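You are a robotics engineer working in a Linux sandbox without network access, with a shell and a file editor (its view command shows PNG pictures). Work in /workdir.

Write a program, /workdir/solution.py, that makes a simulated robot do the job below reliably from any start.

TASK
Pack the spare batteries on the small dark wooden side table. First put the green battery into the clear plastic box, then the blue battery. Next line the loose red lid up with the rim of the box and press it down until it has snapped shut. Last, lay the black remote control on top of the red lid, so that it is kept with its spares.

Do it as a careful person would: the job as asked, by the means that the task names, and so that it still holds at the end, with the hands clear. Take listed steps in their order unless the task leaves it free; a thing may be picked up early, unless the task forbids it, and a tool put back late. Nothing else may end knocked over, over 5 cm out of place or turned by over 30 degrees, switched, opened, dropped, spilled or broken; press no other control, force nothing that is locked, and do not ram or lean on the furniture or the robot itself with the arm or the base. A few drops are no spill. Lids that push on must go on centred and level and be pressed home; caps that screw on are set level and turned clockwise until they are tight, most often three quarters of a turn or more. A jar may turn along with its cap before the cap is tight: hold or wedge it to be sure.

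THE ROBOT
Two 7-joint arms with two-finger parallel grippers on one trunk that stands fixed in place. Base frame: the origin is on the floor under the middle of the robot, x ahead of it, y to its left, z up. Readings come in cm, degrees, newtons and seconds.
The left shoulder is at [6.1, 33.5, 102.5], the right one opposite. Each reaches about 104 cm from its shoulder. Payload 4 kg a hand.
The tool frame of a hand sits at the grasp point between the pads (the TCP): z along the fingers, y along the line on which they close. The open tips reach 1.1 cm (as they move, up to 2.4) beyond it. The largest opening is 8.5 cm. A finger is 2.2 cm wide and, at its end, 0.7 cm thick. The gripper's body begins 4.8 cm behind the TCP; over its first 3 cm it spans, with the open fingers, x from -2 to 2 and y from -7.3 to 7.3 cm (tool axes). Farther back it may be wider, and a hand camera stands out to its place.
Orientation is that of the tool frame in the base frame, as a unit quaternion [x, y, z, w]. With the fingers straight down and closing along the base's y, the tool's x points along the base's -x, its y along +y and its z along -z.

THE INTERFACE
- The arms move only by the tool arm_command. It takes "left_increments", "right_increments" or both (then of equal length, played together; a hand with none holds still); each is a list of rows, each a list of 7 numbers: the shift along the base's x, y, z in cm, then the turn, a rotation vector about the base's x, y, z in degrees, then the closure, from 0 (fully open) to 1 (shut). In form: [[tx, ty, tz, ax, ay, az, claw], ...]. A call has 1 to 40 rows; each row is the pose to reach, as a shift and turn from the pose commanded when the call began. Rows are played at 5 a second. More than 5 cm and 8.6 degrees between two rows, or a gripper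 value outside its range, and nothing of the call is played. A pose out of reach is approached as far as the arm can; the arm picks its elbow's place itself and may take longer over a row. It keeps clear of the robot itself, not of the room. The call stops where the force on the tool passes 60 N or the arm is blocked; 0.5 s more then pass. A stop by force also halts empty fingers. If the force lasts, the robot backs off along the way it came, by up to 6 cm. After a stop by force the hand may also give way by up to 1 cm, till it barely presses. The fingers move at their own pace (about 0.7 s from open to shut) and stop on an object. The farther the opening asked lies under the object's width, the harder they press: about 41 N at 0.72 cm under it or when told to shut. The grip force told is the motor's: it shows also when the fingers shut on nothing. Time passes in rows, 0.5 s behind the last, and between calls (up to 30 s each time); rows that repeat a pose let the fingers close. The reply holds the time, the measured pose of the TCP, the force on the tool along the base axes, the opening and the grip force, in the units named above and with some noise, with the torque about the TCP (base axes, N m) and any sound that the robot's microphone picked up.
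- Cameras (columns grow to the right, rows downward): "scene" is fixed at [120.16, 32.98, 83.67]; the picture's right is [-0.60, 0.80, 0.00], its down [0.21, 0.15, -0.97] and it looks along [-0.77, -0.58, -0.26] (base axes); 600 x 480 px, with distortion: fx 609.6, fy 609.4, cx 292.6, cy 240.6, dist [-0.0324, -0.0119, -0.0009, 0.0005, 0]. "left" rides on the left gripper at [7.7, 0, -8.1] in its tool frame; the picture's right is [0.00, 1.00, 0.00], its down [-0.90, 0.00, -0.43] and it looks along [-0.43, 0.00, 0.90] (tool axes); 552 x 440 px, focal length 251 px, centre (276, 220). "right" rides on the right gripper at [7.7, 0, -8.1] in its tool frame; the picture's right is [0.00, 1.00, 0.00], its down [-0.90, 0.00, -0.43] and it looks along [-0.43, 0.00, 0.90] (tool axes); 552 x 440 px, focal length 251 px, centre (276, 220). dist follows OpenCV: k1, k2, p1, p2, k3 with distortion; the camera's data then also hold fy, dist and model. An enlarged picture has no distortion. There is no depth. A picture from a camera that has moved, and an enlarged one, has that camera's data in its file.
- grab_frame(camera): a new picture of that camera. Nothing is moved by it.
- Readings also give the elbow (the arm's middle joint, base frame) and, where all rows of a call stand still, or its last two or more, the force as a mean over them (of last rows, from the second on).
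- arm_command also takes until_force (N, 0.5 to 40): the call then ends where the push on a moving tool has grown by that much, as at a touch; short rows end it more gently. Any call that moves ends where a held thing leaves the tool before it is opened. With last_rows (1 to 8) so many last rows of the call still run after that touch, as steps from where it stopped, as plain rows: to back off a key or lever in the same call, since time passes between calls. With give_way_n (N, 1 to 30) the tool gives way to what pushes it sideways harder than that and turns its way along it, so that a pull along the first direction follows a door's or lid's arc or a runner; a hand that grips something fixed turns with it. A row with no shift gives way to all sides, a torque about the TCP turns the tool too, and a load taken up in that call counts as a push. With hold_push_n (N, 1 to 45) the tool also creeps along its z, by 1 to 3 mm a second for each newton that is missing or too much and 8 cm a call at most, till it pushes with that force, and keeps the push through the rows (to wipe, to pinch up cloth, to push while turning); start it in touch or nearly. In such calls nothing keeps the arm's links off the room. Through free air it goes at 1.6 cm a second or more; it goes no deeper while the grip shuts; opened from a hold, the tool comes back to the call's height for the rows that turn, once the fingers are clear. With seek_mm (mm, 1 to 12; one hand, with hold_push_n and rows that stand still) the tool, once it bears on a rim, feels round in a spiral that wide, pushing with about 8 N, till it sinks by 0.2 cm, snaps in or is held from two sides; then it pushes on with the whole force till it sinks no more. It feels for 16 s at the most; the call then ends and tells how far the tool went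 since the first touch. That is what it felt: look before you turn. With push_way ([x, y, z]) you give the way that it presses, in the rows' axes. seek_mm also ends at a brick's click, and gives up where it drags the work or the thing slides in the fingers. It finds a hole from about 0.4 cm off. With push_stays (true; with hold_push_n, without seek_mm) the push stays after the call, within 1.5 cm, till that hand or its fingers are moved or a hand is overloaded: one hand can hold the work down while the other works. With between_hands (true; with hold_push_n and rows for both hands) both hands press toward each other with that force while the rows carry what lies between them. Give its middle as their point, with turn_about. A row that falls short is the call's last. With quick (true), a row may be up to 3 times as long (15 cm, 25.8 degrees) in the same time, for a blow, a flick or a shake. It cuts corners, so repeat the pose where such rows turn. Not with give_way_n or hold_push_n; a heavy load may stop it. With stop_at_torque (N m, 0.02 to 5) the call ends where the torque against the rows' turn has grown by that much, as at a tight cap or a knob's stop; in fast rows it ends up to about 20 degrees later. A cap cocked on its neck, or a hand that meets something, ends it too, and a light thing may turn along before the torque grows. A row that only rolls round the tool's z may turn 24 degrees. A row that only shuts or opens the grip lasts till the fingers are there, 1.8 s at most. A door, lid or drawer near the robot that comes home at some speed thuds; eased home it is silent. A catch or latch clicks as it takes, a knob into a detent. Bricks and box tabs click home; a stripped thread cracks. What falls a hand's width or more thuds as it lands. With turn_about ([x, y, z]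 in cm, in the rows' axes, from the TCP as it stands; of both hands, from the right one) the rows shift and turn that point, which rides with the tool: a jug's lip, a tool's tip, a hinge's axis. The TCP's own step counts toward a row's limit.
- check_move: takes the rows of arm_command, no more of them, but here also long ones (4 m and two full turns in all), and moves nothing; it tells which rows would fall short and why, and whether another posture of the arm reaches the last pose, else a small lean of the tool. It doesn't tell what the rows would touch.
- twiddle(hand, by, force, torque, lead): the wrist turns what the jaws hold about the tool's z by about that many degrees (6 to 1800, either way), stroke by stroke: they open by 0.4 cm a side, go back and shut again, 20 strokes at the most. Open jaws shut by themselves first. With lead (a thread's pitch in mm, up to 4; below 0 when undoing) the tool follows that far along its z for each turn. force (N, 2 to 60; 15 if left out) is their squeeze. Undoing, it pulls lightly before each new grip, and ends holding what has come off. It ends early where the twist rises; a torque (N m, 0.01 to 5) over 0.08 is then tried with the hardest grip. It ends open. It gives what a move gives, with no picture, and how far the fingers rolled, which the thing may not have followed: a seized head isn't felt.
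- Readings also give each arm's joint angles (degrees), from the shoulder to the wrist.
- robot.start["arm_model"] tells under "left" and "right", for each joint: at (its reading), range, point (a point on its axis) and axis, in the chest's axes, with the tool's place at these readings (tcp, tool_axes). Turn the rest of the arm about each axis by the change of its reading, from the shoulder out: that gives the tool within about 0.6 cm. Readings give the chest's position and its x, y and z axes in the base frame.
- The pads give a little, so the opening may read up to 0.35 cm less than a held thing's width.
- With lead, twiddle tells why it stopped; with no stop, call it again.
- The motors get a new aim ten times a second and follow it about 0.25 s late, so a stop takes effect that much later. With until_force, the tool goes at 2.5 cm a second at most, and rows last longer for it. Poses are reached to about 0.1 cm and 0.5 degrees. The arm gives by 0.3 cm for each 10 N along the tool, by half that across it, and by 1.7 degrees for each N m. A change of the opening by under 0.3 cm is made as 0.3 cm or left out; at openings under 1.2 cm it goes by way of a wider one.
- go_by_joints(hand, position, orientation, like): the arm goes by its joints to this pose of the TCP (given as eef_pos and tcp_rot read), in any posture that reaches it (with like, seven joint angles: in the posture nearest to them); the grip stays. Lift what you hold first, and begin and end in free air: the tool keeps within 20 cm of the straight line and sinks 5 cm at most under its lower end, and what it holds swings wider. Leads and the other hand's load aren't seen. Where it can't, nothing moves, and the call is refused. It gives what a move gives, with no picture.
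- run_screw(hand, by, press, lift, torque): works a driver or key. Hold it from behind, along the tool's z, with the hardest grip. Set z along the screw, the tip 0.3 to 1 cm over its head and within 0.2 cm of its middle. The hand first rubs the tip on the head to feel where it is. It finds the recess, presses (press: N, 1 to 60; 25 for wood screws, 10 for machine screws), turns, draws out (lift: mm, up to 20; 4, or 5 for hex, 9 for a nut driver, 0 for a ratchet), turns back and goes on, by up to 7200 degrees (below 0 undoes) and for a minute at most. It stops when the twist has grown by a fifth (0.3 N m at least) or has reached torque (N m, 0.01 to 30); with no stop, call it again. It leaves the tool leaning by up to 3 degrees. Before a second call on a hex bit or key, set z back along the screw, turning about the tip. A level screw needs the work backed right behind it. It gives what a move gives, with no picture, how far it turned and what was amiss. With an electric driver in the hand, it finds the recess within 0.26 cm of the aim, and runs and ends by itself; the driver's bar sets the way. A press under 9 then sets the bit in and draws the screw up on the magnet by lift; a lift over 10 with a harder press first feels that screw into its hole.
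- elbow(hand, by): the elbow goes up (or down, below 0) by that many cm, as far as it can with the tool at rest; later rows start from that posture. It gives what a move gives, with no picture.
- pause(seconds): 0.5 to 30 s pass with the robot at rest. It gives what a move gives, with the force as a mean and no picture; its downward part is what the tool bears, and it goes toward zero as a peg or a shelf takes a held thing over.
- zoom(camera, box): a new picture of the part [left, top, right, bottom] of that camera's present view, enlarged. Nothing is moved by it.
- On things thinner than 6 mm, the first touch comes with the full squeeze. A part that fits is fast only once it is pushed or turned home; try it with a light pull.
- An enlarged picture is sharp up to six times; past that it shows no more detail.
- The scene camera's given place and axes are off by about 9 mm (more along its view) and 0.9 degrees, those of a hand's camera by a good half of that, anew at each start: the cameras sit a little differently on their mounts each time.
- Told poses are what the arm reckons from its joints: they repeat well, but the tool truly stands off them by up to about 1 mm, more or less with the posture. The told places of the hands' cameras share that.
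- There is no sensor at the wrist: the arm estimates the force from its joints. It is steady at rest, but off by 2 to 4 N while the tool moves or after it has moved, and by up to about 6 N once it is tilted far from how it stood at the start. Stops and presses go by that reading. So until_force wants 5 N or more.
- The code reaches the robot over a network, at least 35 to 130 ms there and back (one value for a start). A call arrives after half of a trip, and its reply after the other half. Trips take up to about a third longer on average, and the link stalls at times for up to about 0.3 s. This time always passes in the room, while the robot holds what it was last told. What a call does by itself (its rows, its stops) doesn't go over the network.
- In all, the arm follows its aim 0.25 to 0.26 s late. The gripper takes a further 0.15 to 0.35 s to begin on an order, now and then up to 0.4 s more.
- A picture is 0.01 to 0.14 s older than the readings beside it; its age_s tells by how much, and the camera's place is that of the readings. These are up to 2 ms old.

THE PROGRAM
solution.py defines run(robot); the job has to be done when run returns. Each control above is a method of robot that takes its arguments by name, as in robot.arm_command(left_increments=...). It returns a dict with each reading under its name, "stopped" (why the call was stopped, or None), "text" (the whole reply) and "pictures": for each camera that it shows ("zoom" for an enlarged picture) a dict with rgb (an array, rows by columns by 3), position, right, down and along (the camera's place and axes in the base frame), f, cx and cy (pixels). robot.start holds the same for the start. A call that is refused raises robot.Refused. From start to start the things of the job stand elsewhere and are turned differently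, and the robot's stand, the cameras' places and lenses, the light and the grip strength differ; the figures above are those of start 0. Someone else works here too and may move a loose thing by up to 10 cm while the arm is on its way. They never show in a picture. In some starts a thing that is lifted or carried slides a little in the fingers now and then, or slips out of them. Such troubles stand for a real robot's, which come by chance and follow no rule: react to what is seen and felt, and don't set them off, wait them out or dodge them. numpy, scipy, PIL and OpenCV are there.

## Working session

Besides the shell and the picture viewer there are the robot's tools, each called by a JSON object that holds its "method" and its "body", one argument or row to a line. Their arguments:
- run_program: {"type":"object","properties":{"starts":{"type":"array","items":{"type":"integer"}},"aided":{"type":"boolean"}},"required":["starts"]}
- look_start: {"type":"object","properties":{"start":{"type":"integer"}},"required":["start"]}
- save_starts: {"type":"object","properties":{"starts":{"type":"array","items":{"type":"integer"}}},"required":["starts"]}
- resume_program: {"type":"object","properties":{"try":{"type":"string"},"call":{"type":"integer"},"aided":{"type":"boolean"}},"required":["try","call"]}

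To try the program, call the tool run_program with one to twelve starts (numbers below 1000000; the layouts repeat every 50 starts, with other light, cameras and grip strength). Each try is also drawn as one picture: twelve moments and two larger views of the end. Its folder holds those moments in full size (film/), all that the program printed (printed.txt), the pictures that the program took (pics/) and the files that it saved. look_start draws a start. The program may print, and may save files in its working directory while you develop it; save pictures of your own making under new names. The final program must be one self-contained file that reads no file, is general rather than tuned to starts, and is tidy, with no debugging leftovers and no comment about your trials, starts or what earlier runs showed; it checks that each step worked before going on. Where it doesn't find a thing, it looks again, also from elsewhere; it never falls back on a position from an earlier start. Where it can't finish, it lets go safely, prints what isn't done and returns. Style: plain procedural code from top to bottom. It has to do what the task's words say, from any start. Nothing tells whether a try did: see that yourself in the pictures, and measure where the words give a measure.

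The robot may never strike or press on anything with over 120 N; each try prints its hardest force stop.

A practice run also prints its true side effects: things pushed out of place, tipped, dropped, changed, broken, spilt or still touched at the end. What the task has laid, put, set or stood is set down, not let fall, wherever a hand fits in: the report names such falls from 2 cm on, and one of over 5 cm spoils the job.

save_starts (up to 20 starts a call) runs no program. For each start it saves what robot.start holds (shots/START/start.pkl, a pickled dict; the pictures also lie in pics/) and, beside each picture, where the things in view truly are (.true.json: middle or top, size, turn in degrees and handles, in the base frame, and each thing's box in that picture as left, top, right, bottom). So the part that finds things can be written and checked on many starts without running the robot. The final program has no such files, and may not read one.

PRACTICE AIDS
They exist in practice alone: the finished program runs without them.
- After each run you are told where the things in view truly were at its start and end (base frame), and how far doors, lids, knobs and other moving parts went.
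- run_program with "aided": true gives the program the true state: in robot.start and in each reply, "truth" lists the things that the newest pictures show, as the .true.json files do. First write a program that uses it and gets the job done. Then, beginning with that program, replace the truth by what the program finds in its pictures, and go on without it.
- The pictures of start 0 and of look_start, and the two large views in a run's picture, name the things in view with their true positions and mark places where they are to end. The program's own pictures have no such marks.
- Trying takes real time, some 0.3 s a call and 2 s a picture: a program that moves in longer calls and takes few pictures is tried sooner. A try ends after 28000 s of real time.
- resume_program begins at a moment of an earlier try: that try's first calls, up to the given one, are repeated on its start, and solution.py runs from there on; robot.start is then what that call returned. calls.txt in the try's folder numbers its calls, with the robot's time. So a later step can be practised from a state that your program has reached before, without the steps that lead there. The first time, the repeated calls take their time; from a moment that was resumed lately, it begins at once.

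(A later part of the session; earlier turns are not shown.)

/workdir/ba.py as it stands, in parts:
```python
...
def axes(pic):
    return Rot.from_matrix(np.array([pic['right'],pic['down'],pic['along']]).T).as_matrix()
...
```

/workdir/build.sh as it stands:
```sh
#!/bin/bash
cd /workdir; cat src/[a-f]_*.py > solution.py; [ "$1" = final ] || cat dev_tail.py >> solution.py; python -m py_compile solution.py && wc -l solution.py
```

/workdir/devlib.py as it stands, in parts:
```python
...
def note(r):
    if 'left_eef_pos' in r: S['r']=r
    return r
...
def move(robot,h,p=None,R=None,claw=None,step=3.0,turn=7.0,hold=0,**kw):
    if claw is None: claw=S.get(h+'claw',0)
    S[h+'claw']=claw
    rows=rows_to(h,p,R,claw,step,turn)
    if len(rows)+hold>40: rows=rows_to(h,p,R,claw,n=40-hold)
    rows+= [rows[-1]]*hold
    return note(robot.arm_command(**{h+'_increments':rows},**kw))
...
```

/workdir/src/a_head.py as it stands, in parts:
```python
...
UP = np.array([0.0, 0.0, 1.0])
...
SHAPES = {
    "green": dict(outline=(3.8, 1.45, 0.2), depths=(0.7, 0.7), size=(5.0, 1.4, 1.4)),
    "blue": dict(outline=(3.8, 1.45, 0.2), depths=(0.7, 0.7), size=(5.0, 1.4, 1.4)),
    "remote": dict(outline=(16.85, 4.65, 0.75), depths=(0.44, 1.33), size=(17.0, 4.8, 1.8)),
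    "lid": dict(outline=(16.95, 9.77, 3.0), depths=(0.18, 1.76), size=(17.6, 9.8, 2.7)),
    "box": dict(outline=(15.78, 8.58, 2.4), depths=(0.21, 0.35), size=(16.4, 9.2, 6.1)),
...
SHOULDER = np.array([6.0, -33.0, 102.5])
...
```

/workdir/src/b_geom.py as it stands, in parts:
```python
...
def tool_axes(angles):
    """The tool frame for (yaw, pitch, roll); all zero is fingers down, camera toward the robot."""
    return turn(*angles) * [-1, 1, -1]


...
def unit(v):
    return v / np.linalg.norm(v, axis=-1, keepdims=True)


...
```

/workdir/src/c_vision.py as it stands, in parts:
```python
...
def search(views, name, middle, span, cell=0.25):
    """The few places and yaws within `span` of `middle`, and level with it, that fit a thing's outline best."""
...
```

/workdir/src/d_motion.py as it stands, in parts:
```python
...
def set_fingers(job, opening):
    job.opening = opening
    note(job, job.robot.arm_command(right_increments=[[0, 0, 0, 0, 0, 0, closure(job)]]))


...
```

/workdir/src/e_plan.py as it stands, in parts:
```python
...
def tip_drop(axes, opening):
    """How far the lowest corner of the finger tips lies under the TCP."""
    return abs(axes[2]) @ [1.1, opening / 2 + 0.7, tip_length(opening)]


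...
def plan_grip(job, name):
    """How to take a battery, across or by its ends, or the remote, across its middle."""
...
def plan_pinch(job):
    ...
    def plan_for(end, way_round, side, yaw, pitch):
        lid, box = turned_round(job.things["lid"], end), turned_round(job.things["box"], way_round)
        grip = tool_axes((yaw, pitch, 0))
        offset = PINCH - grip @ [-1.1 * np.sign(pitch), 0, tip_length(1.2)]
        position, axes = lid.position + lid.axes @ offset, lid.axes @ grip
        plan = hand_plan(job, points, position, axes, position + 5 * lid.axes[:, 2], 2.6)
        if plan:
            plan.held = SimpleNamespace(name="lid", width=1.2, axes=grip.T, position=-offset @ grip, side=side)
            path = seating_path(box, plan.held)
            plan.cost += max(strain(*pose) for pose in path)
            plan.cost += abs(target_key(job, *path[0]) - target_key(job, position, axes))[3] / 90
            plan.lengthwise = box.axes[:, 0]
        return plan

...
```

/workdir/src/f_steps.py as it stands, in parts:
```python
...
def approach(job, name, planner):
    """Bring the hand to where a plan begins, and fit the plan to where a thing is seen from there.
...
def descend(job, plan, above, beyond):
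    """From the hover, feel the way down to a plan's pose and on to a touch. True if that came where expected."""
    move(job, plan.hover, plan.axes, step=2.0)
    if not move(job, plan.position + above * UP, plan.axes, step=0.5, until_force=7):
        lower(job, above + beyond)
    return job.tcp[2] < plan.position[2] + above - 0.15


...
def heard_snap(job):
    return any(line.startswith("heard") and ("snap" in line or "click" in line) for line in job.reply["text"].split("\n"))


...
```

```bash
cd /workdir && cat src/f_steps.py; cat dev_tail.py
```

```text
# ---------------------------------------------------------------- looking

def snapshot(job):
    picture = job.robot.grab_frame(camera="right")["pictures"]["right"]
    return remount(make_view(picture, job.tcp, job.axes, job.width), job.mount)


def hide_held(job, view):
    length, width, height = SHAPES[job.held.name]["size"]
    ring = outline(length, width, SHAPES[job.held.name]["outline"][2], 0.7)[0]
    position, axes = held_pose(job)
    hide(view, position + np.vstack([ring, ring - min(height, 1.8) * UP]) @ axes.T)
    return view


def view_from(job, position, axes):
    if not job.held:
        job.opening = WIDEST
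    travel(job, position, axes)
    return hide_held(job, snapshot(job)) if holds(job) else snapshot(job)


def survey_poses(aim):
    """Poses from which the camera sees the table from all round."""
    for distance, angles in ((44, (180, 10, 0)), (37, (115, -8, -8)), (35, (180, 15, 0)), (37, (245, -3, 10)),
                             (30, (195, 3, -12))):
        axes = tool_axes(angles)
        yield aim - axes @ (distance * np.array([-0.233, 0.0, 0.972]) + CAMERA), axes


def survey(job, aim):
    return [view_from(job, *pose) for pose in survey_poses(aim) if posture(*pose) is not None]


def look_over(job, aim):
    """Two views of a place from above."""
    plans = (plan_view_pose(job, aim, 24, shift) for shift in (-6.5, 6.5))
    return [view_from(job, plan.position, plan.axes) for plan in plans if plan]


def recognise(job, views, name, middle, span):
    """Find a thing near a place: at the height given, on the table, or on top of something else."""
    best, lying = None, lying_top(job, name)
    for height in [middle[2]] + [h for h in lying + np.array([0, 2.5, 5, 7]) if abs(h - middle[2]) > 1]:
        thing = locate(views, name, np.r_[middle[:2], height], span, 0.5, 8.0 if name == "lid" else 0.05)
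        if thing and (best is None or thing.match > best.match + 0.05):
            best = thing
        if name == "box" or (best and best.match > 0.75):
            break
    return best


def find(job, name):
    """Look for a thing where it was last seen, then from all round, then farther afield."""
    last = job.things[name].position
    views = look_over(job, last)
    thing = recognise(job, views, name, last, 14) if views else None
    for shift in ((0, 0, 0), (4, 10, 0), (4, -10, 0)):
        if thing is None:
            views = survey(job, job.middle + shift)
            thing = recognise(job, views, name, np.r_[job.middle[:2], last[2]], 32)
    if thing is None:
        raise Unfinished(f"I can't find the {TITLES[name]}")
    job.things[name] = thing
    if name != "box" and not lid_is_over_box(job):
        job.things["box"] = locate(views, "box", job.things["box"].position, 12) or job.things["box"]
    return thing


def first_look(job):
    """Clear the left arm away, learn how the camera sits, and find the table and everything on it."""
    way = LEFT_HAND_PARKED - job.reply["left_eef_pos"]
    shifts = np.linspace(0, way, int(np.linalg.norm(way) / 4) + 2)[1:]
    note(job, job.robot.arm_command(left_increments=[[*shift.tolist(), 0, 0, 0, 0] for shift in shifts]))
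    position, axes = next(survey_poses(WORK_AREA))
    note(job, job.robot.go_by_joints(hand="right", position=position.tolist(), like=posture(position, axes).tolist(),
                                     orientation=Rotation.from_matrix(axes).as_quat().tolist()))
    views = survey(job, WORK_AREA)
    job.mount = calibrate(views)
    views = [remount(view, job.mount) for view in views]
    for shift in ((0, 0, 0), (4, 10, 0), (4, -10, 0)):
        if any(shift):
            views = survey(job, job.middle + shift)
        for rise_by in (0, -3, 3, -6, 6):
            if "lid" not in job.things and (lid := locate(views, "lid", WORK_AREA + (2.7 + rise_by) * UP, 32, 3, 8)):
                job.things["lid"], job.table = lid, lid.position[2] - SHAPES["lid"]["size"][2]
        for name in SHAPES:
            middle = np.r_[WORK_AREA[:2], lying_top(job, name)]
            if name not in job.things and (thing := locate(views, name, middle, 32, 1.0)):
                job.things[name] = thing
                if name == "box":
                    job.table = thing.position[2] - SHAPES["box"]["size"][2]
        if len(job.things) == len(SHAPES):
            job.middle = np.r_[np.mean([thing.position[:2] for thing in job.things.values()], axis=0), job.table]
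            return
    raise Unfinished("I can't find the " + ", ".join(TITLES[name] for name in SHAPES if name not in job.things))


def approach(job, name, planner):
    """Bring the hand to where a plan begins, and fit the plan to where a thing is seen from there.

    Gives None if what the hand carried was lost on the way.
    """
    loaded = job.held is not None
    for _ in range(TRIES):
        plan, before = planner(job), job.things[name]
        if plan is None:
            raise Unfinished(f"the {TITLES[name]} is out of reach")
        if not loaded:
            job.opening = plan.opening
        travel(job, plan.hover + plan.aside, plan.axes)
        if loaded and not holds(job):
            return None
        view = hide_held(job, snapshot(job)) if loaded else snapshot(job)
        seen = locate([view], name, before.position, 12, tilt_play=3.0 if name == "lid" else 0.05)
        if seen is None:
            find(job, name)
            if loaded and not holds(job):
                return None
            continue
        swing = (yaw_of(seen.axes) - yaw_of(before.axes) + 90) % 180 - 90
        job.things[name] = SimpleNamespace(name=name, position=seen.position, axes=turn(swing) @ before.axes)
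        shift = (seen.position - before.position) * [1, 1, 0]
        if np.linalg.norm(shift) < 1.2 and abs(swing) < 8:
            carry = lambda point: before.position + shift + turn(swing) @ (point - before.position)
            plan.position, plan.hover, plan.axes = carry(plan.position), carry(plan.hover), turn(swing) @ plan.axes
            return plan
    raise Unfinished(f"I can't get a steady sight of the {TITLES[name]}")


# ---------------------------------------------------------------- taking and setting down

def descend(job, plan, above, beyond):
    """From the hover, feel the way down to a plan's pose and on to a touch. True if that came where expected."""
    move(job, plan.hover, plan.axes, step=2.0)
    if not move(job, plan.position + above * UP, plan.axes, step=0.5, until_force=7):
        lower(job, above + beyond)
    return job.tcp[2] < plan.position[2] + above - 0.15


def take(job, name):
    """Pick up a battery or the remote. True if it is in the hand."""
    plan = approach(job, name, lambda job: plan_grip(job, name))
    if descend(job, plan, 0.7, 1.2):
        move(job, job.tcp + plan.gap * UP)
        set_fingers(job, plan.held.width - 0.8)
        if abs(job.width - plan.held.width) < 0.4:
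            job.held, job.by_ends = plan.held, plan.held.width > 3
        else:
            set_fingers(job, plan.opening)
    move(job, job.tcp + plan.hover - plan.position, step=1.0)
    return holds(job)


def put(job, onto, planner):
    """Set the held thing down in the box or on the lid, unless it is lost on the way."""
    for _ in range(TRIES):
        plan = approach(job, onto, planner)
        if plan is None:
            return
        down = descend(job, plan, 2.0 if onto == "box" else 1.6, 1.2)
        if not holds(job):
            return rise(job)
        if down:
            return let_go(job, plan.opening - job.held.width)
        rise(job)
    raise Unfinished(f"something keeps the {TITLES[job.held.name]} from going down")


def lies_in_box(job, name):
    box = job.things["box"]
    x, y, z = (job.things[name].position - box.position) @ box.axes
    return abs(x) < 7.3 and abs(y) < 3.7 and z < -2.0


def pack_battery(job, name):
    for _ in range(TRIES):
        if take(job, name):
            put(job, "box", plan_into_box)
        find(job, name)
        if lies_in_box(job, name):
            return
    raise Unfinished(f"the {TITLES[name]} doesn't stay in the fingers")


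# ---------------------------------------------------------------- the lid

def flatten(lid):
    """Take small tilts of the lid, along it and across it, for level."""
    yaw, *tilts = Rotation.from_matrix(lid.axes).as_euler("ZYX", degrees=True)
    lid.axes = turn(yaw, *(tilt if abs(tilt) > 2 else 0.0 for tilt in tilts))


def pinch_lid(job):
    """Take the lid by its raised border, at the middle of an end. Gives the plan if it is in the hand."""
    flatten(job.things["lid"])
    plan = approach(job, "lid", plan_pinch)
    if descend(job, plan, 0.7, 1.0):
        move(job, job.tcp - 0.1 * UP)
        set_fingers(job, 0.8)
        if 1.05 < job.width < 1.5:
            job.held = plan.held
        else:
            set_fingers(job, plan.opening)
    rise(job)
    return plan if holds(job) else None


def facing(box, lengthwise):
    return turned_round(box, 0 if box.axes[:, 0] @ lengthwise > 0 else 180)


def seat_lid(job, lengthwise):
    """Line the held lid up with the rim, by a view that shows both, and lay it on."""
    for _ in range(TRIES):
        before = facing(job.things["box"], lengthwise)
        travel(job, *seating_path(before, job.held)[0])
        if not holds(job):
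            return
        view = snapshot(job)
        lid = fit([view], "lid", *held_pose(job), 0.3, 3.0)
        if lid.match > 0.55:
            job.held.position, job.held.axes = (lid.position - job.tcp) @ job.axes, job.axes.T @ lid.axes
        box = locate([hide_held(job, view)], "box", before.position, 4)
        if box is None:
            find(job, "box")
            if not holds(job):
                return
            continue
        box.position[2], box.axes = before.position[2], turn(yaw_of(box.axes))
        job.things["box"] = box
        if np.linalg.norm(box.position - before.position) < 1.0:
            break
    else:
        raise Unfinished("I can't get a steady sight of the box")
    _, over, hooked, against, level = seating_path(facing(box, lengthwise), job.held)
    move(job, over[0] + 1.2 * UP, over[1], step=1.0)
    settle(job, *over)
    for pose, options in ((hooked, dict(step=0.25, until_force=5)), (against, dict(step=0.2)),
                          (level, dict(step=0.15, turn_step=1.0, until_force=5))):
        if holds(job):
            move(job, *pose, **options)
    if holds(job):
        let_go(job, 0.6)
    else:
        rise(job)


def lid_is_tilted(lid):
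    """Whether one end or side of the lid stands clearly higher than the other."""
    return max(abs(lid.axes[2, :2] * SHAPES["lid"]["size"][:2])) > 0.55


def lid_is_seated(job):
    lid = job.things["lid"]
    return (lid_is_over_box(job) and not lid_is_tilted(lid)
            and abs(lid.position[2] - lying_top(job, "box") - LID_SEATED) < 0.45)


def lid_is_caught(job):
    """Whether the lid is nearly on, with one side or end still resting on top of the rim."""
    lid, box = job.things["lid"], job.things["box"]
    return (lid_is_tilted(lid) and tilt_of(lid.axes) < 14 and np.linalg.norm((lid.position - box.position)[:2]) < 2.2
            and abs(lid.axes[:, 0] @ box.axes[:, 0]) > 0.99)


def nudge_lid(job):
    """Push the low side of a caught lid inward, so that its high side drops over the rim."""
    lid = job.things["lid"]
    slope = lid.axes[2, :2] * SHAPES["lid"]["size"][:2]
    axis = int(np.argmax(abs(slope)))
    inward = unit(np.sign(slope[axis]) * lid.axes[:, axis] * [1, 1, 0])
    spot = lid.position - inward * (SHAPES["lid"]["size"][axis] / 2 + 1.3)
    spot[2] = lying_top(job, "box") - 0.6
    plan = plan_fingertips(job, spot, obstacles(job, but=["lid", "box"]), np.degrees(np.arctan2(inward[1], inward[0])))
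    if plan is None:
        return
    job.opening = 0.0
    travel(job, plan.hover + UP, plan.axes)
    if not move(job, plan.position, plan.axes, step=0.5, until_force=6):
        move(job, plan.position + 1.3 * inward, plan.axes, step=0.15)
        move(job, plan.position + 0.5 * UP, plan.axes)
    rise(job)


def put_lid_on(job):
    find(job, "lid")
    for _ in range(TRIES):
        if plan := pinch_lid(job):
            seat_lid(job, plan.lengthwise)
        find(job, "lid")
        for _ in range(2):
            if lid_is_caught(job):
                nudge_lid(job)
                find(job, "lid")
        if lid_is_seated(job):
            job.things["box"].position[:2] = job.things["lid"].position[:2]
            return
    raise Unfinished("the lid doesn't go onto the rim")


def heard_snap(job):
    return any(line.startswith("heard") and ("snap" in line or "click" in line) for line in job.reply["text"].split("\n"))


def snap_lid(job):
    """Press the lid home. It is shut if it snapped without springing back, or if it has stayed lower."""
    for along in (0.0, 0.0, -4.5, 4.5, 0.0):
        def planner(job):
            lid = job.things["lid"]
            return plan_fingertips(job, lid.position + lid.axes @ [along, 0, -LID_RECESS], obstacles(job, but=["lid", "box"]))

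        plan = approach(job, "lid", planner)
        if descend(job, plan, 0.7, 0.6):
            loose = job.tcp[2]
            note(job, job.robot.arm_command(right_increments=[[0, 0, 0, 0, 0, 0, 1]] * 15, hold_push_n=45, push_way=[0, 0, -1]))
            snapped = heard_snap(job)
            note(job, job.robot.arm_command(right_increments=[[0, 0, 0.4 * i, 0, 0, 0, 1] for i in range(1, 11)]))
            snapped = snapped and not heard_snap(job)
            move(job, np.r_[job.tcp[:2], loose + 0.6], step=1.0)
            snapped = snapped and not heard_snap(job)
            lower(job, 1.2)
            sunk = loose - job.tcp[2]
            if sunk > 0.08 or (snapped and sunk > 0.02):
                return rise(job)
        rise(job)
    raise Unfinished("the lid doesn't snap shut")


# ---------------------------------------------------------------- the job

def lay_remote(job):
    for _ in range(TRIES):
        if take(job, "remote"):
            put(job, "lid", plan_onto_lid)
        remote, lid = find(job, "remote"), job.things["lid"]
        x, y, z = (remote.position - lid.position) @ lid.axes
        if abs(x) < 2.5 and abs(y) < 1.8 and abs(z - 1.6) < 0.9:
            return
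    raise Unfinished("the remote doesn't stay on the lid")


def leave_safely(job):
    """Set down what the hand still holds, on whatever is under it, and raise the hand."""
    if holds(job):
        lower(job, job.tcp[2] - job.table, step=0.5)
        let_go(job, 1.0)
    else:
        rise(job)


def run(robot):
    job = SimpleNamespace(robot=robot, things={}, held=None, by_ends=False, opening=WIDEST, mount=np.zeros(6),
                          table=WORK_AREA[2], middle=WORK_AREA)
    note(job, robot.start)
    steps = [("find the things", first_look),
             ("put the green battery into the box", lambda job: pack_battery(job, "green")),
             ("put the blue battery into the box", lambda job: pack_battery(job, "blue")),
             ("put the lid on the box", put_lid_on),
             ("press the lid shut", snap_lid),
             ("lay the remote on the lid", lay_remote)]
    for done, (_, step) in enumerate(steps):
        try:
            step(job)
        except (Unfinished, robot.Refused) as reason:
            print(f"Stopped: {reason}. Not done: {'; '.join(title for title, _ in steps[done:])}.")
            leave_safely(job)
            return
    print("Done: both batteries are in the shut box and the remote lies on its lid.")


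# ================= development only
import pickle as _pickle, time as _time, traceback as _tb
np.set_printoptions(suppress=True, precision=2, linewidth=250)
_D = SimpleNamespace(truth={}, depth=0, job=None, views=[], t=0.0)
def _log(*a):
    with open('log.txt', 'a') as f: print('%6.1f' % _D.t, ' ' * _D.depth + ' '.join(' '.join(str(x) for x in a).split(' ' if a[0].startswith('Trace') else None)), file=f)
def _truth(T):
    bs = [t for t in T if t['name'] == 'rechargeable battery']
    for t in T:
        c = np.array(t['centre'], float)
        if t['name'] == 'food box': _D.truth['box'] = (c + [0, 0, 3.1], t['yaw'], t['tilt'])
        if t['name'] == 'lid': _D.truth['lid'] = (c + [0, 0, .85], t['yaw'], t['tilt'])
        if t['name'] == 'disc player remote': _D.truth['remote'] = (c + [0, 0, .9], t['yaw'] + 90, t['tilt'])
    _D.truth['bats'] = [(np.array(t['centre']) + [0, 0, .7], t['yaw'] + 90, t['tilt']) for t in bs]
def _err(th):
    if th is None: return 'None'
    o = '%s %s yaw %.1f tilt %.1f m %.2f' % (th.name, th.position, yaw_of(th.axes), tilt_of(th.axes), getattr(th, 'match', -1))
    t = _D.truth.get(th.name) if th.name not in BATTERIES else min(_D.truth.get('bats', []), key=lambda b: np.linalg.norm(b[0] - th.position), default=None)
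    if t: o += ' ERR %s %.1f (tilt %s)' % (th.position - t[0], (yaw_of(th.axes) - t[1] + 90) % 180 - 90, t[2])
    return o
class _Robot:
    def __init__(s, r): s.r = r; s.start = r.start; s.Refused = r.Refused
    def __getattr__(s, n):
        def call(**k):
            r = getattr(s.r, n)(**k)
            if r.get('truth'): _truth(r['truth'])
            if 'right_eef_pos' in r:
                _D.t = r['time']
                ex = [l[:110] for l in r['text'].split('\n') if not l.strip().startswith(('left_', 'right_', 'chest', 'time')) and 'joints allow' not in l]
                a = Rotation.from_matrix(Rotation.from_quat(r['right_tcp_rot']).as_matrix() * [-1, 1, -1]).as_euler('ZYX', degrees=True).round(1)
                ex = ['TOUCH' if 'changed by as much' in e else e[:110] for e in ex]
                _log('.', len(k.get('right_increments', [])), np.array(r['right_eef_pos']), a, 'F', np.array(r['right_contact_force']).round().astype(int), 'w', r['right_width'], 'j', np.array(r['right_joint angles']).round().astype(int)[2:], *ex)
            elif 'pictures' in r and _D.job:
                j = _D.job; _D.views.append(dict(t=_D.t, pic=r['pictures']['right'], tcp=j.tcp, axes=j.axes, width=j.width, mount=j.mount, truth=dict(_D.truth), held=_pickle.loads(_pickle.dumps(j.held)), things=_pickle.loads(_pickle.dumps(j.things))))
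            return r
        return call
def _wrap(n, show=None, enter=True):
    f = globals()[n]
    def g(*a, **k):
        if enter: _log('>', n, *[x for x in a if isinstance(x, str)])
        _D.depth += 1; t = _time.process_time()
        try: r = f(*a, **k)
        finally: _D.depth -= 1
        if show: _log('<', n, show(r), '(%.1fs)' % (_time.process_time() - t))
        return r
    globals()[n] = g
def _plan(p):
    if p is None: return 'None'
    return 'cost %.2f %s %s open %.1f' % (p.cost, p.position, Rotation.from_matrix(p.axes * [-1, 1, -1]).as_euler('ZYX', degrees=True).round(0), p.opening)
for _n in ('find', 'take', 'put', 'survey', 'pinch_lid', 'seat_lid', 'nudge_lid', 'snap_lid', 'lay_remote', 'pack_battery', 'put_lid_on', 'leave_safely'): _wrap(_n)
for _n in ('plan_grip', 'plan_into_box', 'plan_onto_lid', 'plan_pinch'): _wrap(_n, _plan, False)
_wrap('fit_held', _err, False) if 'fit_held' in globals() else None
_wrap('locate', _err, False); _wrap('calibrate', str, False)
_note = note
def note(job, reply):
    _D.job = job; return _note(job, reply)
_run = run
def run(robot):
    if robot.start.get('truth'): _truth(robot.start['truth'])
    try: _run(_Robot(robot))
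    except Exception: _log(_tb.format_exc()); print('CRASH')
    _log('end', _D.truth)
    _pickle.dump(_D.views, open('views.pkl', 'wb'))
```

```bash
cd /workdir && cat sm.py && ls runs/024_start18 && sed -n '/> snap_lid/,/> lay_remote/p' runs/024_start18/log.txt | cut -c1-260; sed -n '/> snap_lid/,/> lay_remote/p' runs/024_start4/log.txt | cut -c1-260
```

```text
"""compact summary of a dev log: python sm.py RUNPREFIX"""
import glob,sys,re
for d in sorted(glob.glob('/workdir/runs/%s_start*'%sys.argv[1]),key=lambda d:int(d.split('start')[-1])):
    try: L=open(d+'/log.txt').read().split('\n')
    except Exception: print(d,'no log'); continue
    ev=[]
    for l in L:
        m=re.match(r'\s*([\d.]+)\s+> (\w+) ?(\w*)',l)
        if m and m[2] not in ('pack_battery','put_lid_on','lay_remote','draw_box_nearer'): ev.append({'take':'T','put':'P','find':'f','survey':'SURVEY','pinch_lid':'pinch','seat_lid':'seat','nudge_lid':'NUDGE','snap_lid':'snap','leave_safely':'LEAVE'}.get(m[2],m[2])+m[3][:1 if m[3][:1] not in 'b' else 2])
        if 'locate None' in l: ev.append('?')
        if 'heard' in l: ev.append('['+l.split('heard')[1][:22].strip(': ')+']')
        if 'Trace' in l: ev.append('CRASH')
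        if re.match(r'\s*[\d.]+\s+\. ',l) and re.search('stopp|left the|blocked|short|reach',l): ev.append('{%s %s}'%(l.split()[0],l.split(']')[-1][:50].strip()))
    t=[l for l in L if ' end ' in l]
    print(d.split('start')[-1],t and t[0].split()[0],' '.join(ev[1:]))
calls.txt
film.png
log.txt
printed.txt
solution.py
views.pkl
 141.2 > snap_lid
 143.5  . 7 [ 81.75 -21.05 59.04] [-161.6 14.9 -0. ] F [ 1 0 -2] w 0.0 j [-4 35 2 44 11]
 143.5  < locate lid [ 82.3 -20.74 53.78] yaw 107.8 tilt 0.3 m 1.00 ERR [-0.1 -0.14 -0.17] -1.2 (tilt 0) (0.1s)
 144.5  . 1 [ 81.72 -20.89 58.96] [-161.6 14.9 -0. ] F [ 0 0 -2] w 0.0 j [-4 35 2 44 11]
 146.1  . 5 [ 81.66 -20.92 56.67] [-161.9 15.2 -0. ] F [ 0 -1 -1] w 0.0 j [-4 33 2 43 11]
 148.4  . 9 [ 81.76 -20.94 56.13] [-162. 15.2 -0. ] F [-1 -1 1] w 0.0 j [-4 32 2 43 11] TOUCH
 152.5  . 15 [ 83.19 -20.72 55.98] [-162. 16.4 0.2] F [-2 -1 3] w 0.0 j [-4 27 1 45 11] heard: snap stops so far: 1 stopped in row 15 (right hand): the arm was blocked; the commanded pose is now the measured one
 155.1  . 10 [ 83.19 -20.71 59.8 ] [-162. 16.5 0.1] F [-1 -1 -2] w 0.0 j [-4 32 2 45 11] stops so far: 1
 156.5  . 4 [ 83.1 -20.71 56.71] [-161.8 16.4 0.1] F [-2 -1 -2] w 0.0 j [-4 28 1 44 11] stops so far: 1
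 159.2  . 9 [ 83.19 -20.74 56.02] [-161.8 16.5 0.1] F [-1 0 -2] w 0.0 j [-4 27 1 45 11] stops so far: 1 TOUCH
 160.4  . 3 [ 83.14 -20.78 59.34] [-161.9 16.5 0.2] F [-1 0 -2] w 0.0 j [-4 32 1 44 11] stops so far: 1
 160.4 > lay_remote
 124.2 > snap_lid
 126.5  . 7 [ 70.96 -15.62 58.9 ] [167.1 0.5 -0.1] F [ 0 -1 0] w 0.0 j [ 6 44 -6 54 -25]
 126.5  < locate lid [ 70.94 -15.58 53.91] yaw 78.9 tilt 0.6 m 1.00 ERR [-0.06 0.02 -0.04] -0.1 (tilt 0) (0.1s)
 127.5  . 1 [ 70.97 -15.63 58.89] [167.1 -0.3 0. ] F [0 0 0] w 0.0 j [ 5 43 -7 55 -25]
 129.0  . 5 [ 70.98 -15.51 56.62] [167.1 -0.3 0. ] F [-1 -1 0] w 0.0 j [ 5 41 -7 55 -25]
 131.1  . 9 [ 70.96 -15.47 55.91] [166.6 0. 0.3] F [ 1 -1 0] w 0.0 j [ 6 40 -7 54 -26] TOUCH
 134.7  . 15 [ 71.84 -15.21 55.72] [166.6 0.5 -0.1] F [-14 -4 46] w 0.0 j [ 6 37 -7 56 -26] heard: snap
 137.2  . 10 [ 70.9 -15.52 56.44] [166.7 -0.1 0.1] F [0 0 0] w 0.0 j [ 5 41 -7 54 -26]
 138.0  . 1 [ 70.9 -15.55 56.53] [166.6 -0.1 0.1] F [0 0 0] w 0.0 j [ 5 41 -7 54 -26]
 140.4  . 9 [ 70.96 -15.51 55.79] [166.6 -0.1 0.1] F [ 0 -1 1] w 0.0 j [ 5 40 -7 54 -26] TOUCH
 141.8  . 3 [ 70.9 -15.5 59.28] [166.7 -0.1 0.1] F [ 0 -1 0] w 0.0 j [ 5 44 -6 55 -26]
 141.8 > lay_remote
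```

```bash
cd /workdir && cat truths.py pt2.py rv.py | head -120; ls shots | wc -l
```

```text
import json,pickle,numpy as np
def truth(s):
    T={}
    for c in ['scene','left','right']:
        for t in json.load(open(f'shots/{s%50}/pics/000_{c}.true.json'))['things']:
            T[(t['name'],tuple(t['centre']))]=t
    return list(T.values())
if __name__=='__main__':
  for s in range(30):
    T=truth(s); o=[]
    for n in ('food box','rechargeable battery','disc player remote','lid'):
        for t in T:
            if t['name']==n:
                c=np.array(t['centre'][:2])-[6,-33]; az=np.degrees(np.arctan2(c[1],c[0]))
                y=t['yaw']+(90 if n[0] in 'r' else 0)+(90 if n[0]=='d' else 0)*0
                o.append('%s %.1f rel%3d'%(n[:3],np.hypot(*c),abs((y-az+90)%180-90)))
    b=[t for t in T if t['name']=='food box']
    print(s,b and b[0]['centre'][:2],b and b[0]['yaw'],' | '.join(o))
from pt import *
print(tool_axes((90,10,0)))
for s in range(30):
    job=mk(s); p=plan_pinch(job)
    if p is None: print(s,None); continue
    box=facing(job.things['box'],p.lengthwise); P=seating_path(box,p.held)
    print(s,sh(p),p.held.side,(p.position-job.things['lid'].position).round(1),'->',[target_key(job,*q)[3:].round().astype(int).tolist() for q in (P[0],P[-1])],[round(strain(*q),1) for q in P])
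import pickle,glob,sys,time
exec(''.join(open(f).read() for f in sorted(glob.glob('/workdir/src/[a-f]_*.py'))))
np.set_printoptions(suppress=True,precision=2,linewidth=200)
def load(run): return pickle.load(open(glob.glob(f'/workdir/runs/{run}/views.pkl')[0],'rb'))
def vw(d,mount=None,held=True):
    v=remount(make_view(d['pic'],d['tcp'],d['axes'],d['width']),d['mount'] if mount is None else mount)
    if d['held'] and held: hide_held(SimpleNamespace(held=d['held'],tcp=d['tcp'],axes=d['axes']),v)
    return v
def draw(d,names=()):
    v=vw(d); im=v.rgb[...,::-1].copy()
    cv2.drawContours(im,cv2.findContours((v.seen<.5).astype(np.uint8),cv2.RETR_LIST,cv2.CHAIN_APPROX_SIMPLE)[0],-1,(0,255,255),1)
    for n in names:
        th=d['things'][n]
        for p in project(v,th.position+(outline(*SHAPES[n]['outline'],.8)[0]-SHAPES[n]['depths'][0]*UP)@th.axes.T): cv2.circle(im,tuple(np.clip(p.round(),-999,999).astype(int)),1,(0,255,0),-1)
    cv2.putText(im,'%.1f'%d['t'],(5,18),0,.6,(0,255,0),2); return im
def sheet(ims,cols=3,f='pics/b.png'):
    while len(ims)%cols: ims.append(ims[0]*0)
    cv2.imwrite('/workdir/'+f,np.vstack([np.hstack(ims[i:i+cols]) for i in range(0,len(ims),cols)]))
def near(V,t): return min(V,key=lambda d:abs(d['t']-t))
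if __name__=='__main__':
    ims=[]
    for a in sys.argv[1:]:
        run,ts,*n=a.split(':'); V=load(run); ims+=[draw(near(V,float(t)),n) for t in ts.split(',')]
    sheet(ims,min(3,len(ims)))
30
```

```bash
cd /workdir && for d in runs/024_start* runs/021_start*; do echo -n "$d: "; awk '/> pinch_lid/{f=1} f&&/plan_pinch/{p=$0} f&&/TOUCH/{print p; print $0; exit}' $d/log.txt | sed 's/  */ /g' | cut -c1-90 | tr '\n' ' '; echo; done; sed -n '/> put_lid_on/,/> snap_lid/p' runs/024_start4/log.txt | cut -c1-200
```

```text
runs/024_start10:  93.0 < plan_pinch cost 1.59 [ 53.5 -33.28 50.68] [180. -4. -3.] open 2.6 (0.1s)  102.8 . 12 [ 53.53 -33.16 50.7 ] [179.8 -4.4 -3.5] F [0 0 3] w 2.64 j [-10 86 19 22 -12]  
runs/024_start18:  96.5 < plan_pinch cost 2.18 [64.21 -7.24 51.62] [179. 12. 0.] open 2.6 (0.1s)  104.2 . 12 [64.2 -7.19 51.85] [179.1 11.9 -0.2] F [0 0 0] w 2.6 j [ 8 68 -6 21 -26] TOUCH 
runs/024_start24:  91.9 < plan_pinch cost 5.69 [ 50.77 -22.95 51.96] [-180. -16. 0.] open 2.6 (0.2s)  100.4 . 12 [ 50.76 -23.02 51.88] [-179.7 -15.8 0.1] F [ 1 -1 1] w 2.6 j [-2 77 -1 40 -9]  
runs/024_start3:  103.0 < plan_pinch cost 0.94 [ 63.24 -22.88 51.64] [179. 0. 0.] open 2.6 (0.1s)  111.7 . 12 [ 63.15 -22.78 51.69] [179.4 -0. -0.3] F [-1 1 2] w 2.55 j [ -3 68 5 32 -14] T 
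runs/024_start4:  94.8 < plan_pinch cost 0.63 [ 51.78 -22.81 51.79] [180. -4. 0.] open 2.6 (0.1s)  103.3 . 12 [ 51.76 -22.77 51.74] [-179.9 -3.9 -0.3] F [ 0 -1 1] w 2.59 j [ -2 89 3 19 -13 
runs/024_start9:  94.5 < plan_pinch cost 1.42 [ 54.5 -10.61 51.11] [179. 0. 0.] open 2.6 (0.1s)  104.2 . 12 [ 54.35 -10.71 51.62] [179.5 -0.2 -0.1] F [ 0 -2 0] w 2.6 j [ 16 80 -36 27 2]  
runs/021_start0:  99.2 < plan_pinch cost 0.60 [ 54.31 -14.98 51.56] [90. 0. 0.] open 2.2 (0.0s)  107.2 . 12 [ 58.49 -14.9 51.69] [89.8 -0.1 0.2] F [-1 1 1] w 0.0 j [ 21 75 -42 33 -80] TO 
runs/021_start1:  93.6 < plan_pinch cost 1.97 [ 53.6 -23.11 51.84] [90. 0. 0.] open 2.2 (0.0s)  101.9 . 12 [ 49.03 -23.07 51.69] [92.4 -0. 0.2] F [-3 -1 2] w 0.0 j [ 8 99 -51 10 -54] TO 
runs/021_start18:  110.3 < plan_pinch cost 0.61 [ 59.47 -15.1 51.69] [-91. 0. 0.] open 2.2 (0.0s)  119.5 . 12 [ 63.66 -15.2 51.7 ] [-90.7 0.3 0.2] F [ 0 0 -2] w 0.0 j [-17 61 28 38 56] TOU 
runs/021_start2:  98.7 < plan_pinch cost 2.52 [ 53.52 -17.56 51.5 ] [-90. 0. 0.] open 2.2 (0.0s)  106.6 . 12 [ 49.53 -17.55 51.69] [-90.4 -0. -0.2] F [ 0 -1 2] w 0.0 j [-7 95 34 12 39] TO 
runs/021_start3: 
runs/021_start5:  110.8 < plan_pinch cost 0.82 [ 55.47 -19.54 51.1 ] [90. -3. 0.] open 2.2 (0.0s)  118.8 . 12 [ 59.68 -19.62 51.16] [89.9 -3.4 0. ] F [0 0 2] w 0.0 j [ 16 76 -40 30 -72] TO 
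runs/021_start6:  97.0 < plan_pinch cost 2.24 [ 49.91 -20.02 51.62] [90. 0. 0.] open 2.2 (0.0s)  104.7 . 12 [ 53.98 -20.02 51.7 ] [89.7 0.2 -0. ] F [0 0 2] w 0.0 j [ 9 88 -29 18 -82] TOU 
runs/021_start7:  92.3 < plan_pinch cost 1.53 [ 50.47 -19.68 51.34] [90. -3. 0.] open 2.2 (0.0s)  101.6 . 12 [ 54.74 -19.65 51.26] [91.5 -3.2 -0.3] F [0 0 0] w 0.0 j [ 12 87 -44 20 -64] T 
  90.2 > put_lid_on
  90.2  > find lid
  92.9   . 9 [ 51.76 -21.85 63.32] [149.7 0.1 -0.1] F [-1 0 -1] w 8.53 j [ 5 101 -13 20 -33]
  94.8   . 6 [54.13 -8.22 63.28] [149.8 19.8 0. ] F [0 1 0] w 8.53 j [ 27 96 -19 16 -56]
  94.8   < locate lid [ 52.72 -14.91 49.72] yaw 89.9 tilt 0.5 m 0.99 ERR [0.02 0.09 0.07] -0.1 (tilt 0) (0.2s)
  94.8   < locate box [ 70.46 -15.53 53.02] yaw 79.3 tilt 0.0 m 0.99 ERR [ 0.06 -0.03 -0.08] 0.3 (tilt 0) (0.2s)
  94.8  > pinch_lid
  94.8   < plan_pinch cost 0.63 [ 51.78 -22.81 51.79] [180. -4. 0.] open 2.6 (0.1s)
  97.5   . 8 [ 51.77 -22.81 56.84] [-179.9 -3.7 0.1] F [ 0 -1 0] w 2.59 j [ -2 93 3 21 -14]
  97.5   < locate lid [ 52.7 -14.92 49.71] yaw 89.9 tilt 0.4 m 1.00 ERR [0. 0.08 0.06] -0.1 (tilt 0) (0.2s)
  98.6   . 1 [ 51.79 -22.85 56.8 ] [180. -4.2 0. ] F [ 1 -1 0] w 2.59 j [ -2 92 3 23 -14]
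 101.0   . 9 [ 51.74 -22.8 52.45] [-179.9 -3.9 -0.3] F [1 0 0] w 2.59 j [ -2 90 3 19 -14]
 103.3   . 12 [ 51.76 -22.77 51.74] [-179.9 -3.9 -0.3] F [ 0 -1 1] w 2.59 j [ -2 89 3 19 -13] TOUCH
 104.1   . 1 [ 51.76 -22.77 51.73] [-179.9 -3.9 -0.3] F [ 0 -1 2] w 2.59 j [ -2 89 3 19 -13]
 105.5   . 1 [ 51.86 -22.76 51.79] [179.9 -3.9 -0.2] F [ 1 -1 4] w 1.32 j [ -2 89 2 19 -14]
 107.4   . 6 [ 51.71 -22.79 59.21] [180. -4.1 0.1] F [-1 0 0] w 1.27 j [ -2 94 2 24 -14]
 107.4  > seat_lid
 109.8   . 9 [ 64.69 -22.49 59.22] [168.9 3.4 -0.2] F [ 0 0 -2] w 1.27 j [ 2 74 -2 32 -21]
 109.8   < locate box [ 70.38 -15.47 53.02] yaw 79.2 tilt 0.0 m 1.00 ERR [-0.02 0.03 -0.08] 0.2 (tilt 0) (0.2s)
 111.3   . 3 [ 66.96 -22.82 59.34] [167.6 1.3 -1.2] F [-1 0 -1] w 1.27 j [ 1 66 -2 39 -20]
 112.4   . 2 [ 66.95 -22.99 58.3 ] [167. 1.9 -1.3] F [0 0 0] w 1.27 j [ 1 66 -3 37 -20]
 113.1   . 1 [ 67.06 -22.93 58.18] [167.1 1.7 -1.3] F [ 0 -1 0] w 1.27 j [ 1 65 -3 38 -20]
 114.7   . 5 [ 67. -22.83 56.97] [167. 1.7 -1.5] F [ 0 -1 0] w 1.27 j [ 1 65 -3 37 -20]
 116.3   . 5 [ 67.82 -23.09 56.86] [167.1 1.9 -1.1] F [-1 1 0] w 1.27 j [ 1 62 -3 38 -20]
 118.2   . 7 [ 68.61 -23.2 56.38] [166.9 -3.9 -0.8] F [-1 0 -1] w 1.27 j [ 0 50 -3 52 -19]
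 119.4   . 1 [ 68.64 -23.21 56.42] [166.9 -3.8 -0.8] F [0 1 0] w 1.81 j [ 0 50 -3 52 -19]
 120.4   . 2 [ 68.65 -23.26 59.4 ] [166.9 -3.8 -0.8] F [-1 -2 -1] w 1.81 j [ 0 52 -3 53 -19]
 120.4  > find lid
 122.3   . 5 [ 67.32 -21.34 67.95] [167. 19.8 -0.3] F [ 0 0 -1] w 8.53 j [ 11 89 0 15 -30]
 124.2   . 6 [70.15 -8.72 67.96] [167.1 20. 0.3] F [-1 0 -1] w 8.53 j [ 17 71 -4 29 -40]
 124.2   < locate lid [ 70.96 -15.6 53.93] yaw 79.0 tilt 0.7 m 0.97 ERR [-0.04 -0. -0.02] -0.0 (tilt 0) (0.2s)
 124.2 > snap_lid
```

```bash
cd /workdir && grep -h "locate lid\|calibrate\|locate box" runs/024_start9/log.txt | sed 's/  */ /g' | cut -c1-150; sed -n '/> put_lid_on/,/> pinch_lid/p' runs/024_start9/log.txt | cut -c1-200; for d in runs/02[14]_start*; do grep -A3 "> find lid" $d/log.txt | grep "locate lid" | sed 's/.*ERR//' | cut -c1-28 | tr '\n' ' '; echo; done
```

```text
 21.7 < calibrate [ 0.25 -0.37 0.63 0.1 -0.17 0.6 ] (1.0s)
 21.7 < locate lid [ 54.35 -18.55 49.34] yaw 89.1 tilt 1.4 m 0.99 ERR [-0.15 0.15 -0.31] -0.9 (tilt 0) (0.3s)
 21.7 < locate box [ 72. -22.6 52.72] yaw 164.7 tilt 0.1 m 1.00 ERR [-0.2 0.1 -0.38] -0.3 (tilt 0) (0.3s)
 42.2 < locate box [ 72.16 -22.63 52.62] yaw 165.2 tilt 0.0 m 1.00 ERR [-0.04 0.07 -0.48] 0.2 (tilt 0) (0.1s)
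 57.3 < locate box [ 72.19 -22.53 52.6 ] yaw 165.2 tilt 0.0 m 1.00 ERR [-0.01 0.17 -0.5 ] 0.2 (tilt 0) (0.1s)
 75.4 < locate box [ 72.05 -22.62 52.6 ] yaw 165.1 tilt 0.0 m 1.00 ERR [-0.15 0.08 -0.5 ] 0.1 (tilt 0) (0.1s)
 90.9 < locate box [ 72.14 -22.52 52.54] yaw 165.2 tilt 0.0 m 1.00 ERR [-0.06 0.18 -0.56] 0.2 (tilt 0) (0.1s)
 94.5 < locate lid [ 54.41 -18.51 49.1 ] yaw 89.4 tilt 0.1 m 1.00 ERR [-0.09 0.19 -0.55] -0.6 (tilt 0) (0.1s)
 94.5 < locate box [ 72.12 -22.67 52.52] yaw 164.9 tilt 0.0 m 0.97 ERR [-0.08 0.03 -0.58] -0.1 (tilt 0) (0.1s)
 98.9 < locate lid [ 54.24 -18.64 49.12] yaw 89.5 tilt 0.7 m 1.00 ERR [-0.26 0.06 -0.53] -0.5 (tilt 0) (0.2s)
 111.7 < locate box [ 72.12 -22.75 52.52] yaw 164.7 tilt 0.0 m 0.98 ERR [-0.08 -0.05 -0.58] -0.3 (tilt 0) (0.2s)
 126.6 < locate lid [ 72.11 -22.61 53.36] yaw 165.3 tilt 1.7 m 0.92 ERR [ 0.01 0.19 -0.59] 0.3 (tilt 0) (0.1s)
 129.1 < locate lid [ 72.01 -22.85 53.34] yaw 164.6 tilt 0.6 m 1.00 ERR [-0.09 -0.05 -0.61] -0.4 (tilt 0) (0.1s)
 183.6 < locate lid [ 72.07 -22.55 53.34] yaw 164.8 tilt 0.6 m 1.00 ERR [-0.23 0.25 -0.41] -0.2 (tilt 0) (0.2s)
  90.9 > put_lid_on
  90.9  > find lid
  92.5   . 3 [ 60.05 -22.37 62.98] [-105. 20. -0.2] F [-1 0 -1] w 8.51 j [-25 90 10 21 71]
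  94.5   . 6 [ 48.12 -21.23 62.95] [-84.8 20. 0.3] F [ 0 -1 0] w 8.51 j [-27 107 20 14 80]
  94.5   < locate lid [ 54.41 -18.51 49.1 ] yaw 89.4 tilt 0.1 m 1.00 ERR [-0.09 0.19 -0.55] -0.6 (tilt 0) (0.1s)
  94.5   < locate box [ 72.12 -22.67 52.52] yaw 164.9 tilt 0.0 m 0.97 ERR [-0.08 0.03 -0.58] -0.1 (tilt 0) (0.1s)
  94.5  > pinch_lid
 [-0.04 0.01 -0.11] -0.1 (ti  [-0.05 0.01 -0.13] -0.3 (ti 
 [0.05 0.1 0.17] -0.1 (tilt   [-0.04 0.13 0.16] 0.0 (tilt 
 [-0.08 -0.15 0.02] -0.7 (ti  [ 0.02 -0.18 -0.02] -0.8 (t  [-0.05 -0.18 0.05] -0.6 (ti  [ 0.14 -0.31 -0.16] -0.6 (t 
 [-0.03 0.07 -0.17] -0.4 (ti  [-0.03 0.02 -0.29] -0.5 (ti 
 [0.02 0.06 0.03] -0.5 (tilt 
 [ 0.02 0.04 -0.07] -0.4 (ti  [-0.01 0.1 -0.13] -0.3 (til 
 [ 0.06 -0.01 -0.05] 0.1 (ti  [ 0.06 -0.05 -0.07] 0.3 (ti 
 [0.02 0.04 0.17] -0.1 (tilt  [-0.06 0.02 0.14] -0.3 (til  [0.05 0.06 0.14] -0.2 (tilt 
 [-0. -0.18 -0.06] -0.5 (til  [-0.07 -0.08 -0.06] -0.7 (t  [-0.07 -0.05 -0.14] -0.2 (t 
 [-0.06 -0.13 -0.21] -0.7 (t  [-0. -0.12 -0.14] -0.8 (til  [-0.04 -0.19 -0.15] -0.9 (t 
 [ 0.13 -0.05 0.1 ] 0.2 (til 
 [ 0.01 0.02 -0.01] -0.5 (ti  [-0.04 0.1 -0.24] -0.1 (til 
 [0.02 0.09 0.07] -0.1 (tilt  [-0.04 -0. -0.02] -0.0 (til 
 [-0.09 0.19 -0.55] -0.6 (ti  [ 0.01 0.19 -0.59] 0.3 (til 
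```

```bash
cd /workdir && cat > th.py <<'E'
import re,glob,sys
from rv import *
for d in sorted(sum([glob.glob('runs/%s_start*'%a) for a in sys.argv[1:]],[])):
    L=open(d+'/log.txt').read().split('\n'); o=[]; cur=None
    for l in L:
        m=re.search(r'> (\w+) ?(\w*)',l)
        if m: cur=m[1]+m[2][:1]
        if 'calibrate' in l: o.append(l.split('calibrate')[1].split(']')[0])
        if 'locate box' in l and len(o)==1: o.append('boxerr '+l.split('ERR')[1].split(']')[0].split()[-1])
        if 'TOUCH' in l and cur.startswith('take'):
            a=re.findall(r'\[([^\]]*)\]',l); p=np.array(a[0].split(),float); an=np.array(a[1].split(),float); w=float(l.split(' w ')[1].split()[0]); F=a[2].split()[2]
            o.append('%s %.2f(p%d r%d F%s)'%(cur[-1],p[2]-tip_drop(tool_axes(an),w),an[1],an[2],F))
    print(d[5:],*o)
E
python th.py 021 024
```

```text
021_start0  [ 0.44 -0.38 0.03 -0.31 0.44 -0.28 boxerr -0.06 b 47.05(p0 r0 F0) r 47.06(p0 r0 F0)
021_start1  [-0.09 -0.06 0.58 -0.33 0.27 -0.36 boxerr 0.14 g 47.01(p4 r0 F2) b 47.03(p0 r0 F1) r 47.06(p0 r0 F2)
021_start18  [ 0.51 -0.01 0.29 0.16 0.02 0.25 boxerr 0.03
021_start2  [ 0.15 -0.35 0.62 0.7 0.08 0.26 boxerr -0.11 b 47.08(p0 r0 F0) r 47.05(p0 r0 F0)
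021_start3  [ 0.06 0.54 0.66 0. -0.55 0.49 boxerr 0.02 b 47.07(p9 r0 F3)
021_start5  [0.92 0.21 0.84 0.11 0.08 0.12 boxerr -0.12 g 46.98(p29 r-4 F0) b 47.00(p4 r0 F2) r 47.04(p0 r0 F1)
021_start6  [-0.1 -0.31 -0.51 0.4 -0.04 -0.11 boxerr 0.06 g 47.06(p9 r0 F1) b 47.05(p0 r0 F1) r 47.04(p0 r0 F0)
021_start7  [-0. 0. 1.11 -0.29 -0.13 -0.67 boxerr 0.17 g 47.09(p0 r-4 F0) b 47.09(p5 r0 F1) r 47.16(p0 r0 F1)
024_start10  [-0.28 0.22 1.06 0.06 0.15 0.32 boxerr -0.02 g 47.01(p10 r-3 F3) b 46.99(p0 r0 F2)
024_start18  [ 0.52 -0.05 0.41 0.16 -0.03 0.42 boxerr -0.06 r 47.08(p0 r0 F-1)
024_start24  [ 0.18 0.07 0.2 -0.6 -0.26 0.16 boxerr -0.25 g 46.98(p15 r0 F0) b 47.01(p0 r0 F2) r 47.04(p0 r0 F0)
024_start3  [ 0.07 0.5 0.69 -0.02 -0.59 0.52 boxerr -0.04 g 47.05(p30 r-4 F3) b 47.06(p10 r0 F3) r 47.05(p9 r0 F5)
024_start4  [ 0.83 0.44 -0.56 0.23 0.09 0.62 boxerr -0.02 g 47.01(p9 r0 F-1) b 47.01(p0 r0 F0) r 47.05(p0 r0 F2)
024_start9  [ 0.25 -0.37 0.63 0.1 -0.17 0.6  boxerr -0.38 g 46.94(p15 r0 F0) b 46.93(p0 r0 F1) r 46.98(p0 r0 F4) r 46.98(p0 r0 F3)
```

```bash
cd /workdir && python - <<'E'
import re
def sub(f,a,b):
    s=open(f).read(); assert s.count(a)==1,(f,a,s.count(a)); open(f,'w').write(s.replace(a,b))
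F='src/f_steps.py'; P='src/e_plan.py'
sub(F,'''def take(job, name):
    """Pick up a battery or the remote. True if it is in the hand."""
    plan = approach(job, name, lambda job: plan_grip(job, name))
    if descend(job, plan, 0.7, 1.2):
        move(job, job.tcp + plan.gap * UP)
        set_fingers(job, plan.held.width - 0.8)
        if abs(job.width - plan.held.width) < 0.4:
            job.held, job.by_ends = plan.held, plan.held.width > 3
''','''def correct_heights(job, table):
    """Given the table's height as felt, take the camera's error along its view out of all that it sees."""
    error = table + SHAPES["box"]["size"][2] - job.things["box"].position[2]
    if abs(error) < 1.0:
        job.table, job.mount = table, job.mount - [0, 0, error, 0, 0, 0]
        for thing in job.things.values():
            thing.position = thing.position + error * UP


def take(job, name):
    """Pick up a battery or the remote. True if it is in the hand."""
    plan = approach(job, name, lambda job: plan_grip(job, name))
    if descend(job, plan, 0.7, 1.2):
        felt = job.tcp[2] - tip_drop(job.axes, job.width)
        move(job, job.tcp + plan.gap * UP)
        set_fingers(job, plan.held.width - 0.8)
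        if abs(job.width - plan.held.width) < 0.4:
            job.held, job.by_ends = plan.held, plan.held.width > 3
            correct_heights(job, felt)
''')
sub(F,'if descend(job, plan, 0.7, 1.0):\n        move(job, job.tcp - 0.1 * UP)','if descend(job, plan, 0.7, 0.35):\n        move(job, job.tcp - 0.1 * UP)')
sub(P,'''            plan.lengthwise = box.axes[:, 0]
''','''            # An end that doesn't stand on the table tips under the fingers.
            foot = lid.position + lid.axes @ (SHAPES["lid"]["size"] * np.array([-0.5, 0, -1]))
            plan.cost += 10 * np.clip(abs(foot[2] - job.table) - 0.35, 0, 0.8)
            plan.lengthwise = box.axes[:, 0]
''')
sub(F,'''            note(job, job.robot.arm_command(right_increments=[[0, 0, 0, 0, 0, 0, 1]] * 15, hold_push_n=45, push_way=[0, 0, -1]))
            snapped = heard_snap(job)
            note(job, job.robot.arm_command(right_increments=[[0, 0, 0.4 * i, 0, 0, 0, 1] for i in range(1, 11)]))
''','''            # Under the load the arm bends away from its shoulder; the rows make up for that.
            x, y = (1.1 * unit((job.tcp - SHOULDER)[:2])).tolist()
            rows = [[-x * min(1, i / 6), -y * min(1, i / 6), 0, 0, 0, 0, 1] for i in range(1, 16)]
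            note(job, job.robot.arm_command(right_increments=rows, hold_push_n=45, push_way=[0, 0, -1]))
            snapped = heard_snap(job)
            rows = [[x * i / 10, y * i / 10, 0.4 * i, 0, 0, 0, 1] for i in range(1, 11)]
            note(job, job.robot.arm_command(right_increments=rows))
''')
E
./build.sh
```

```text
1121 solution.py
```

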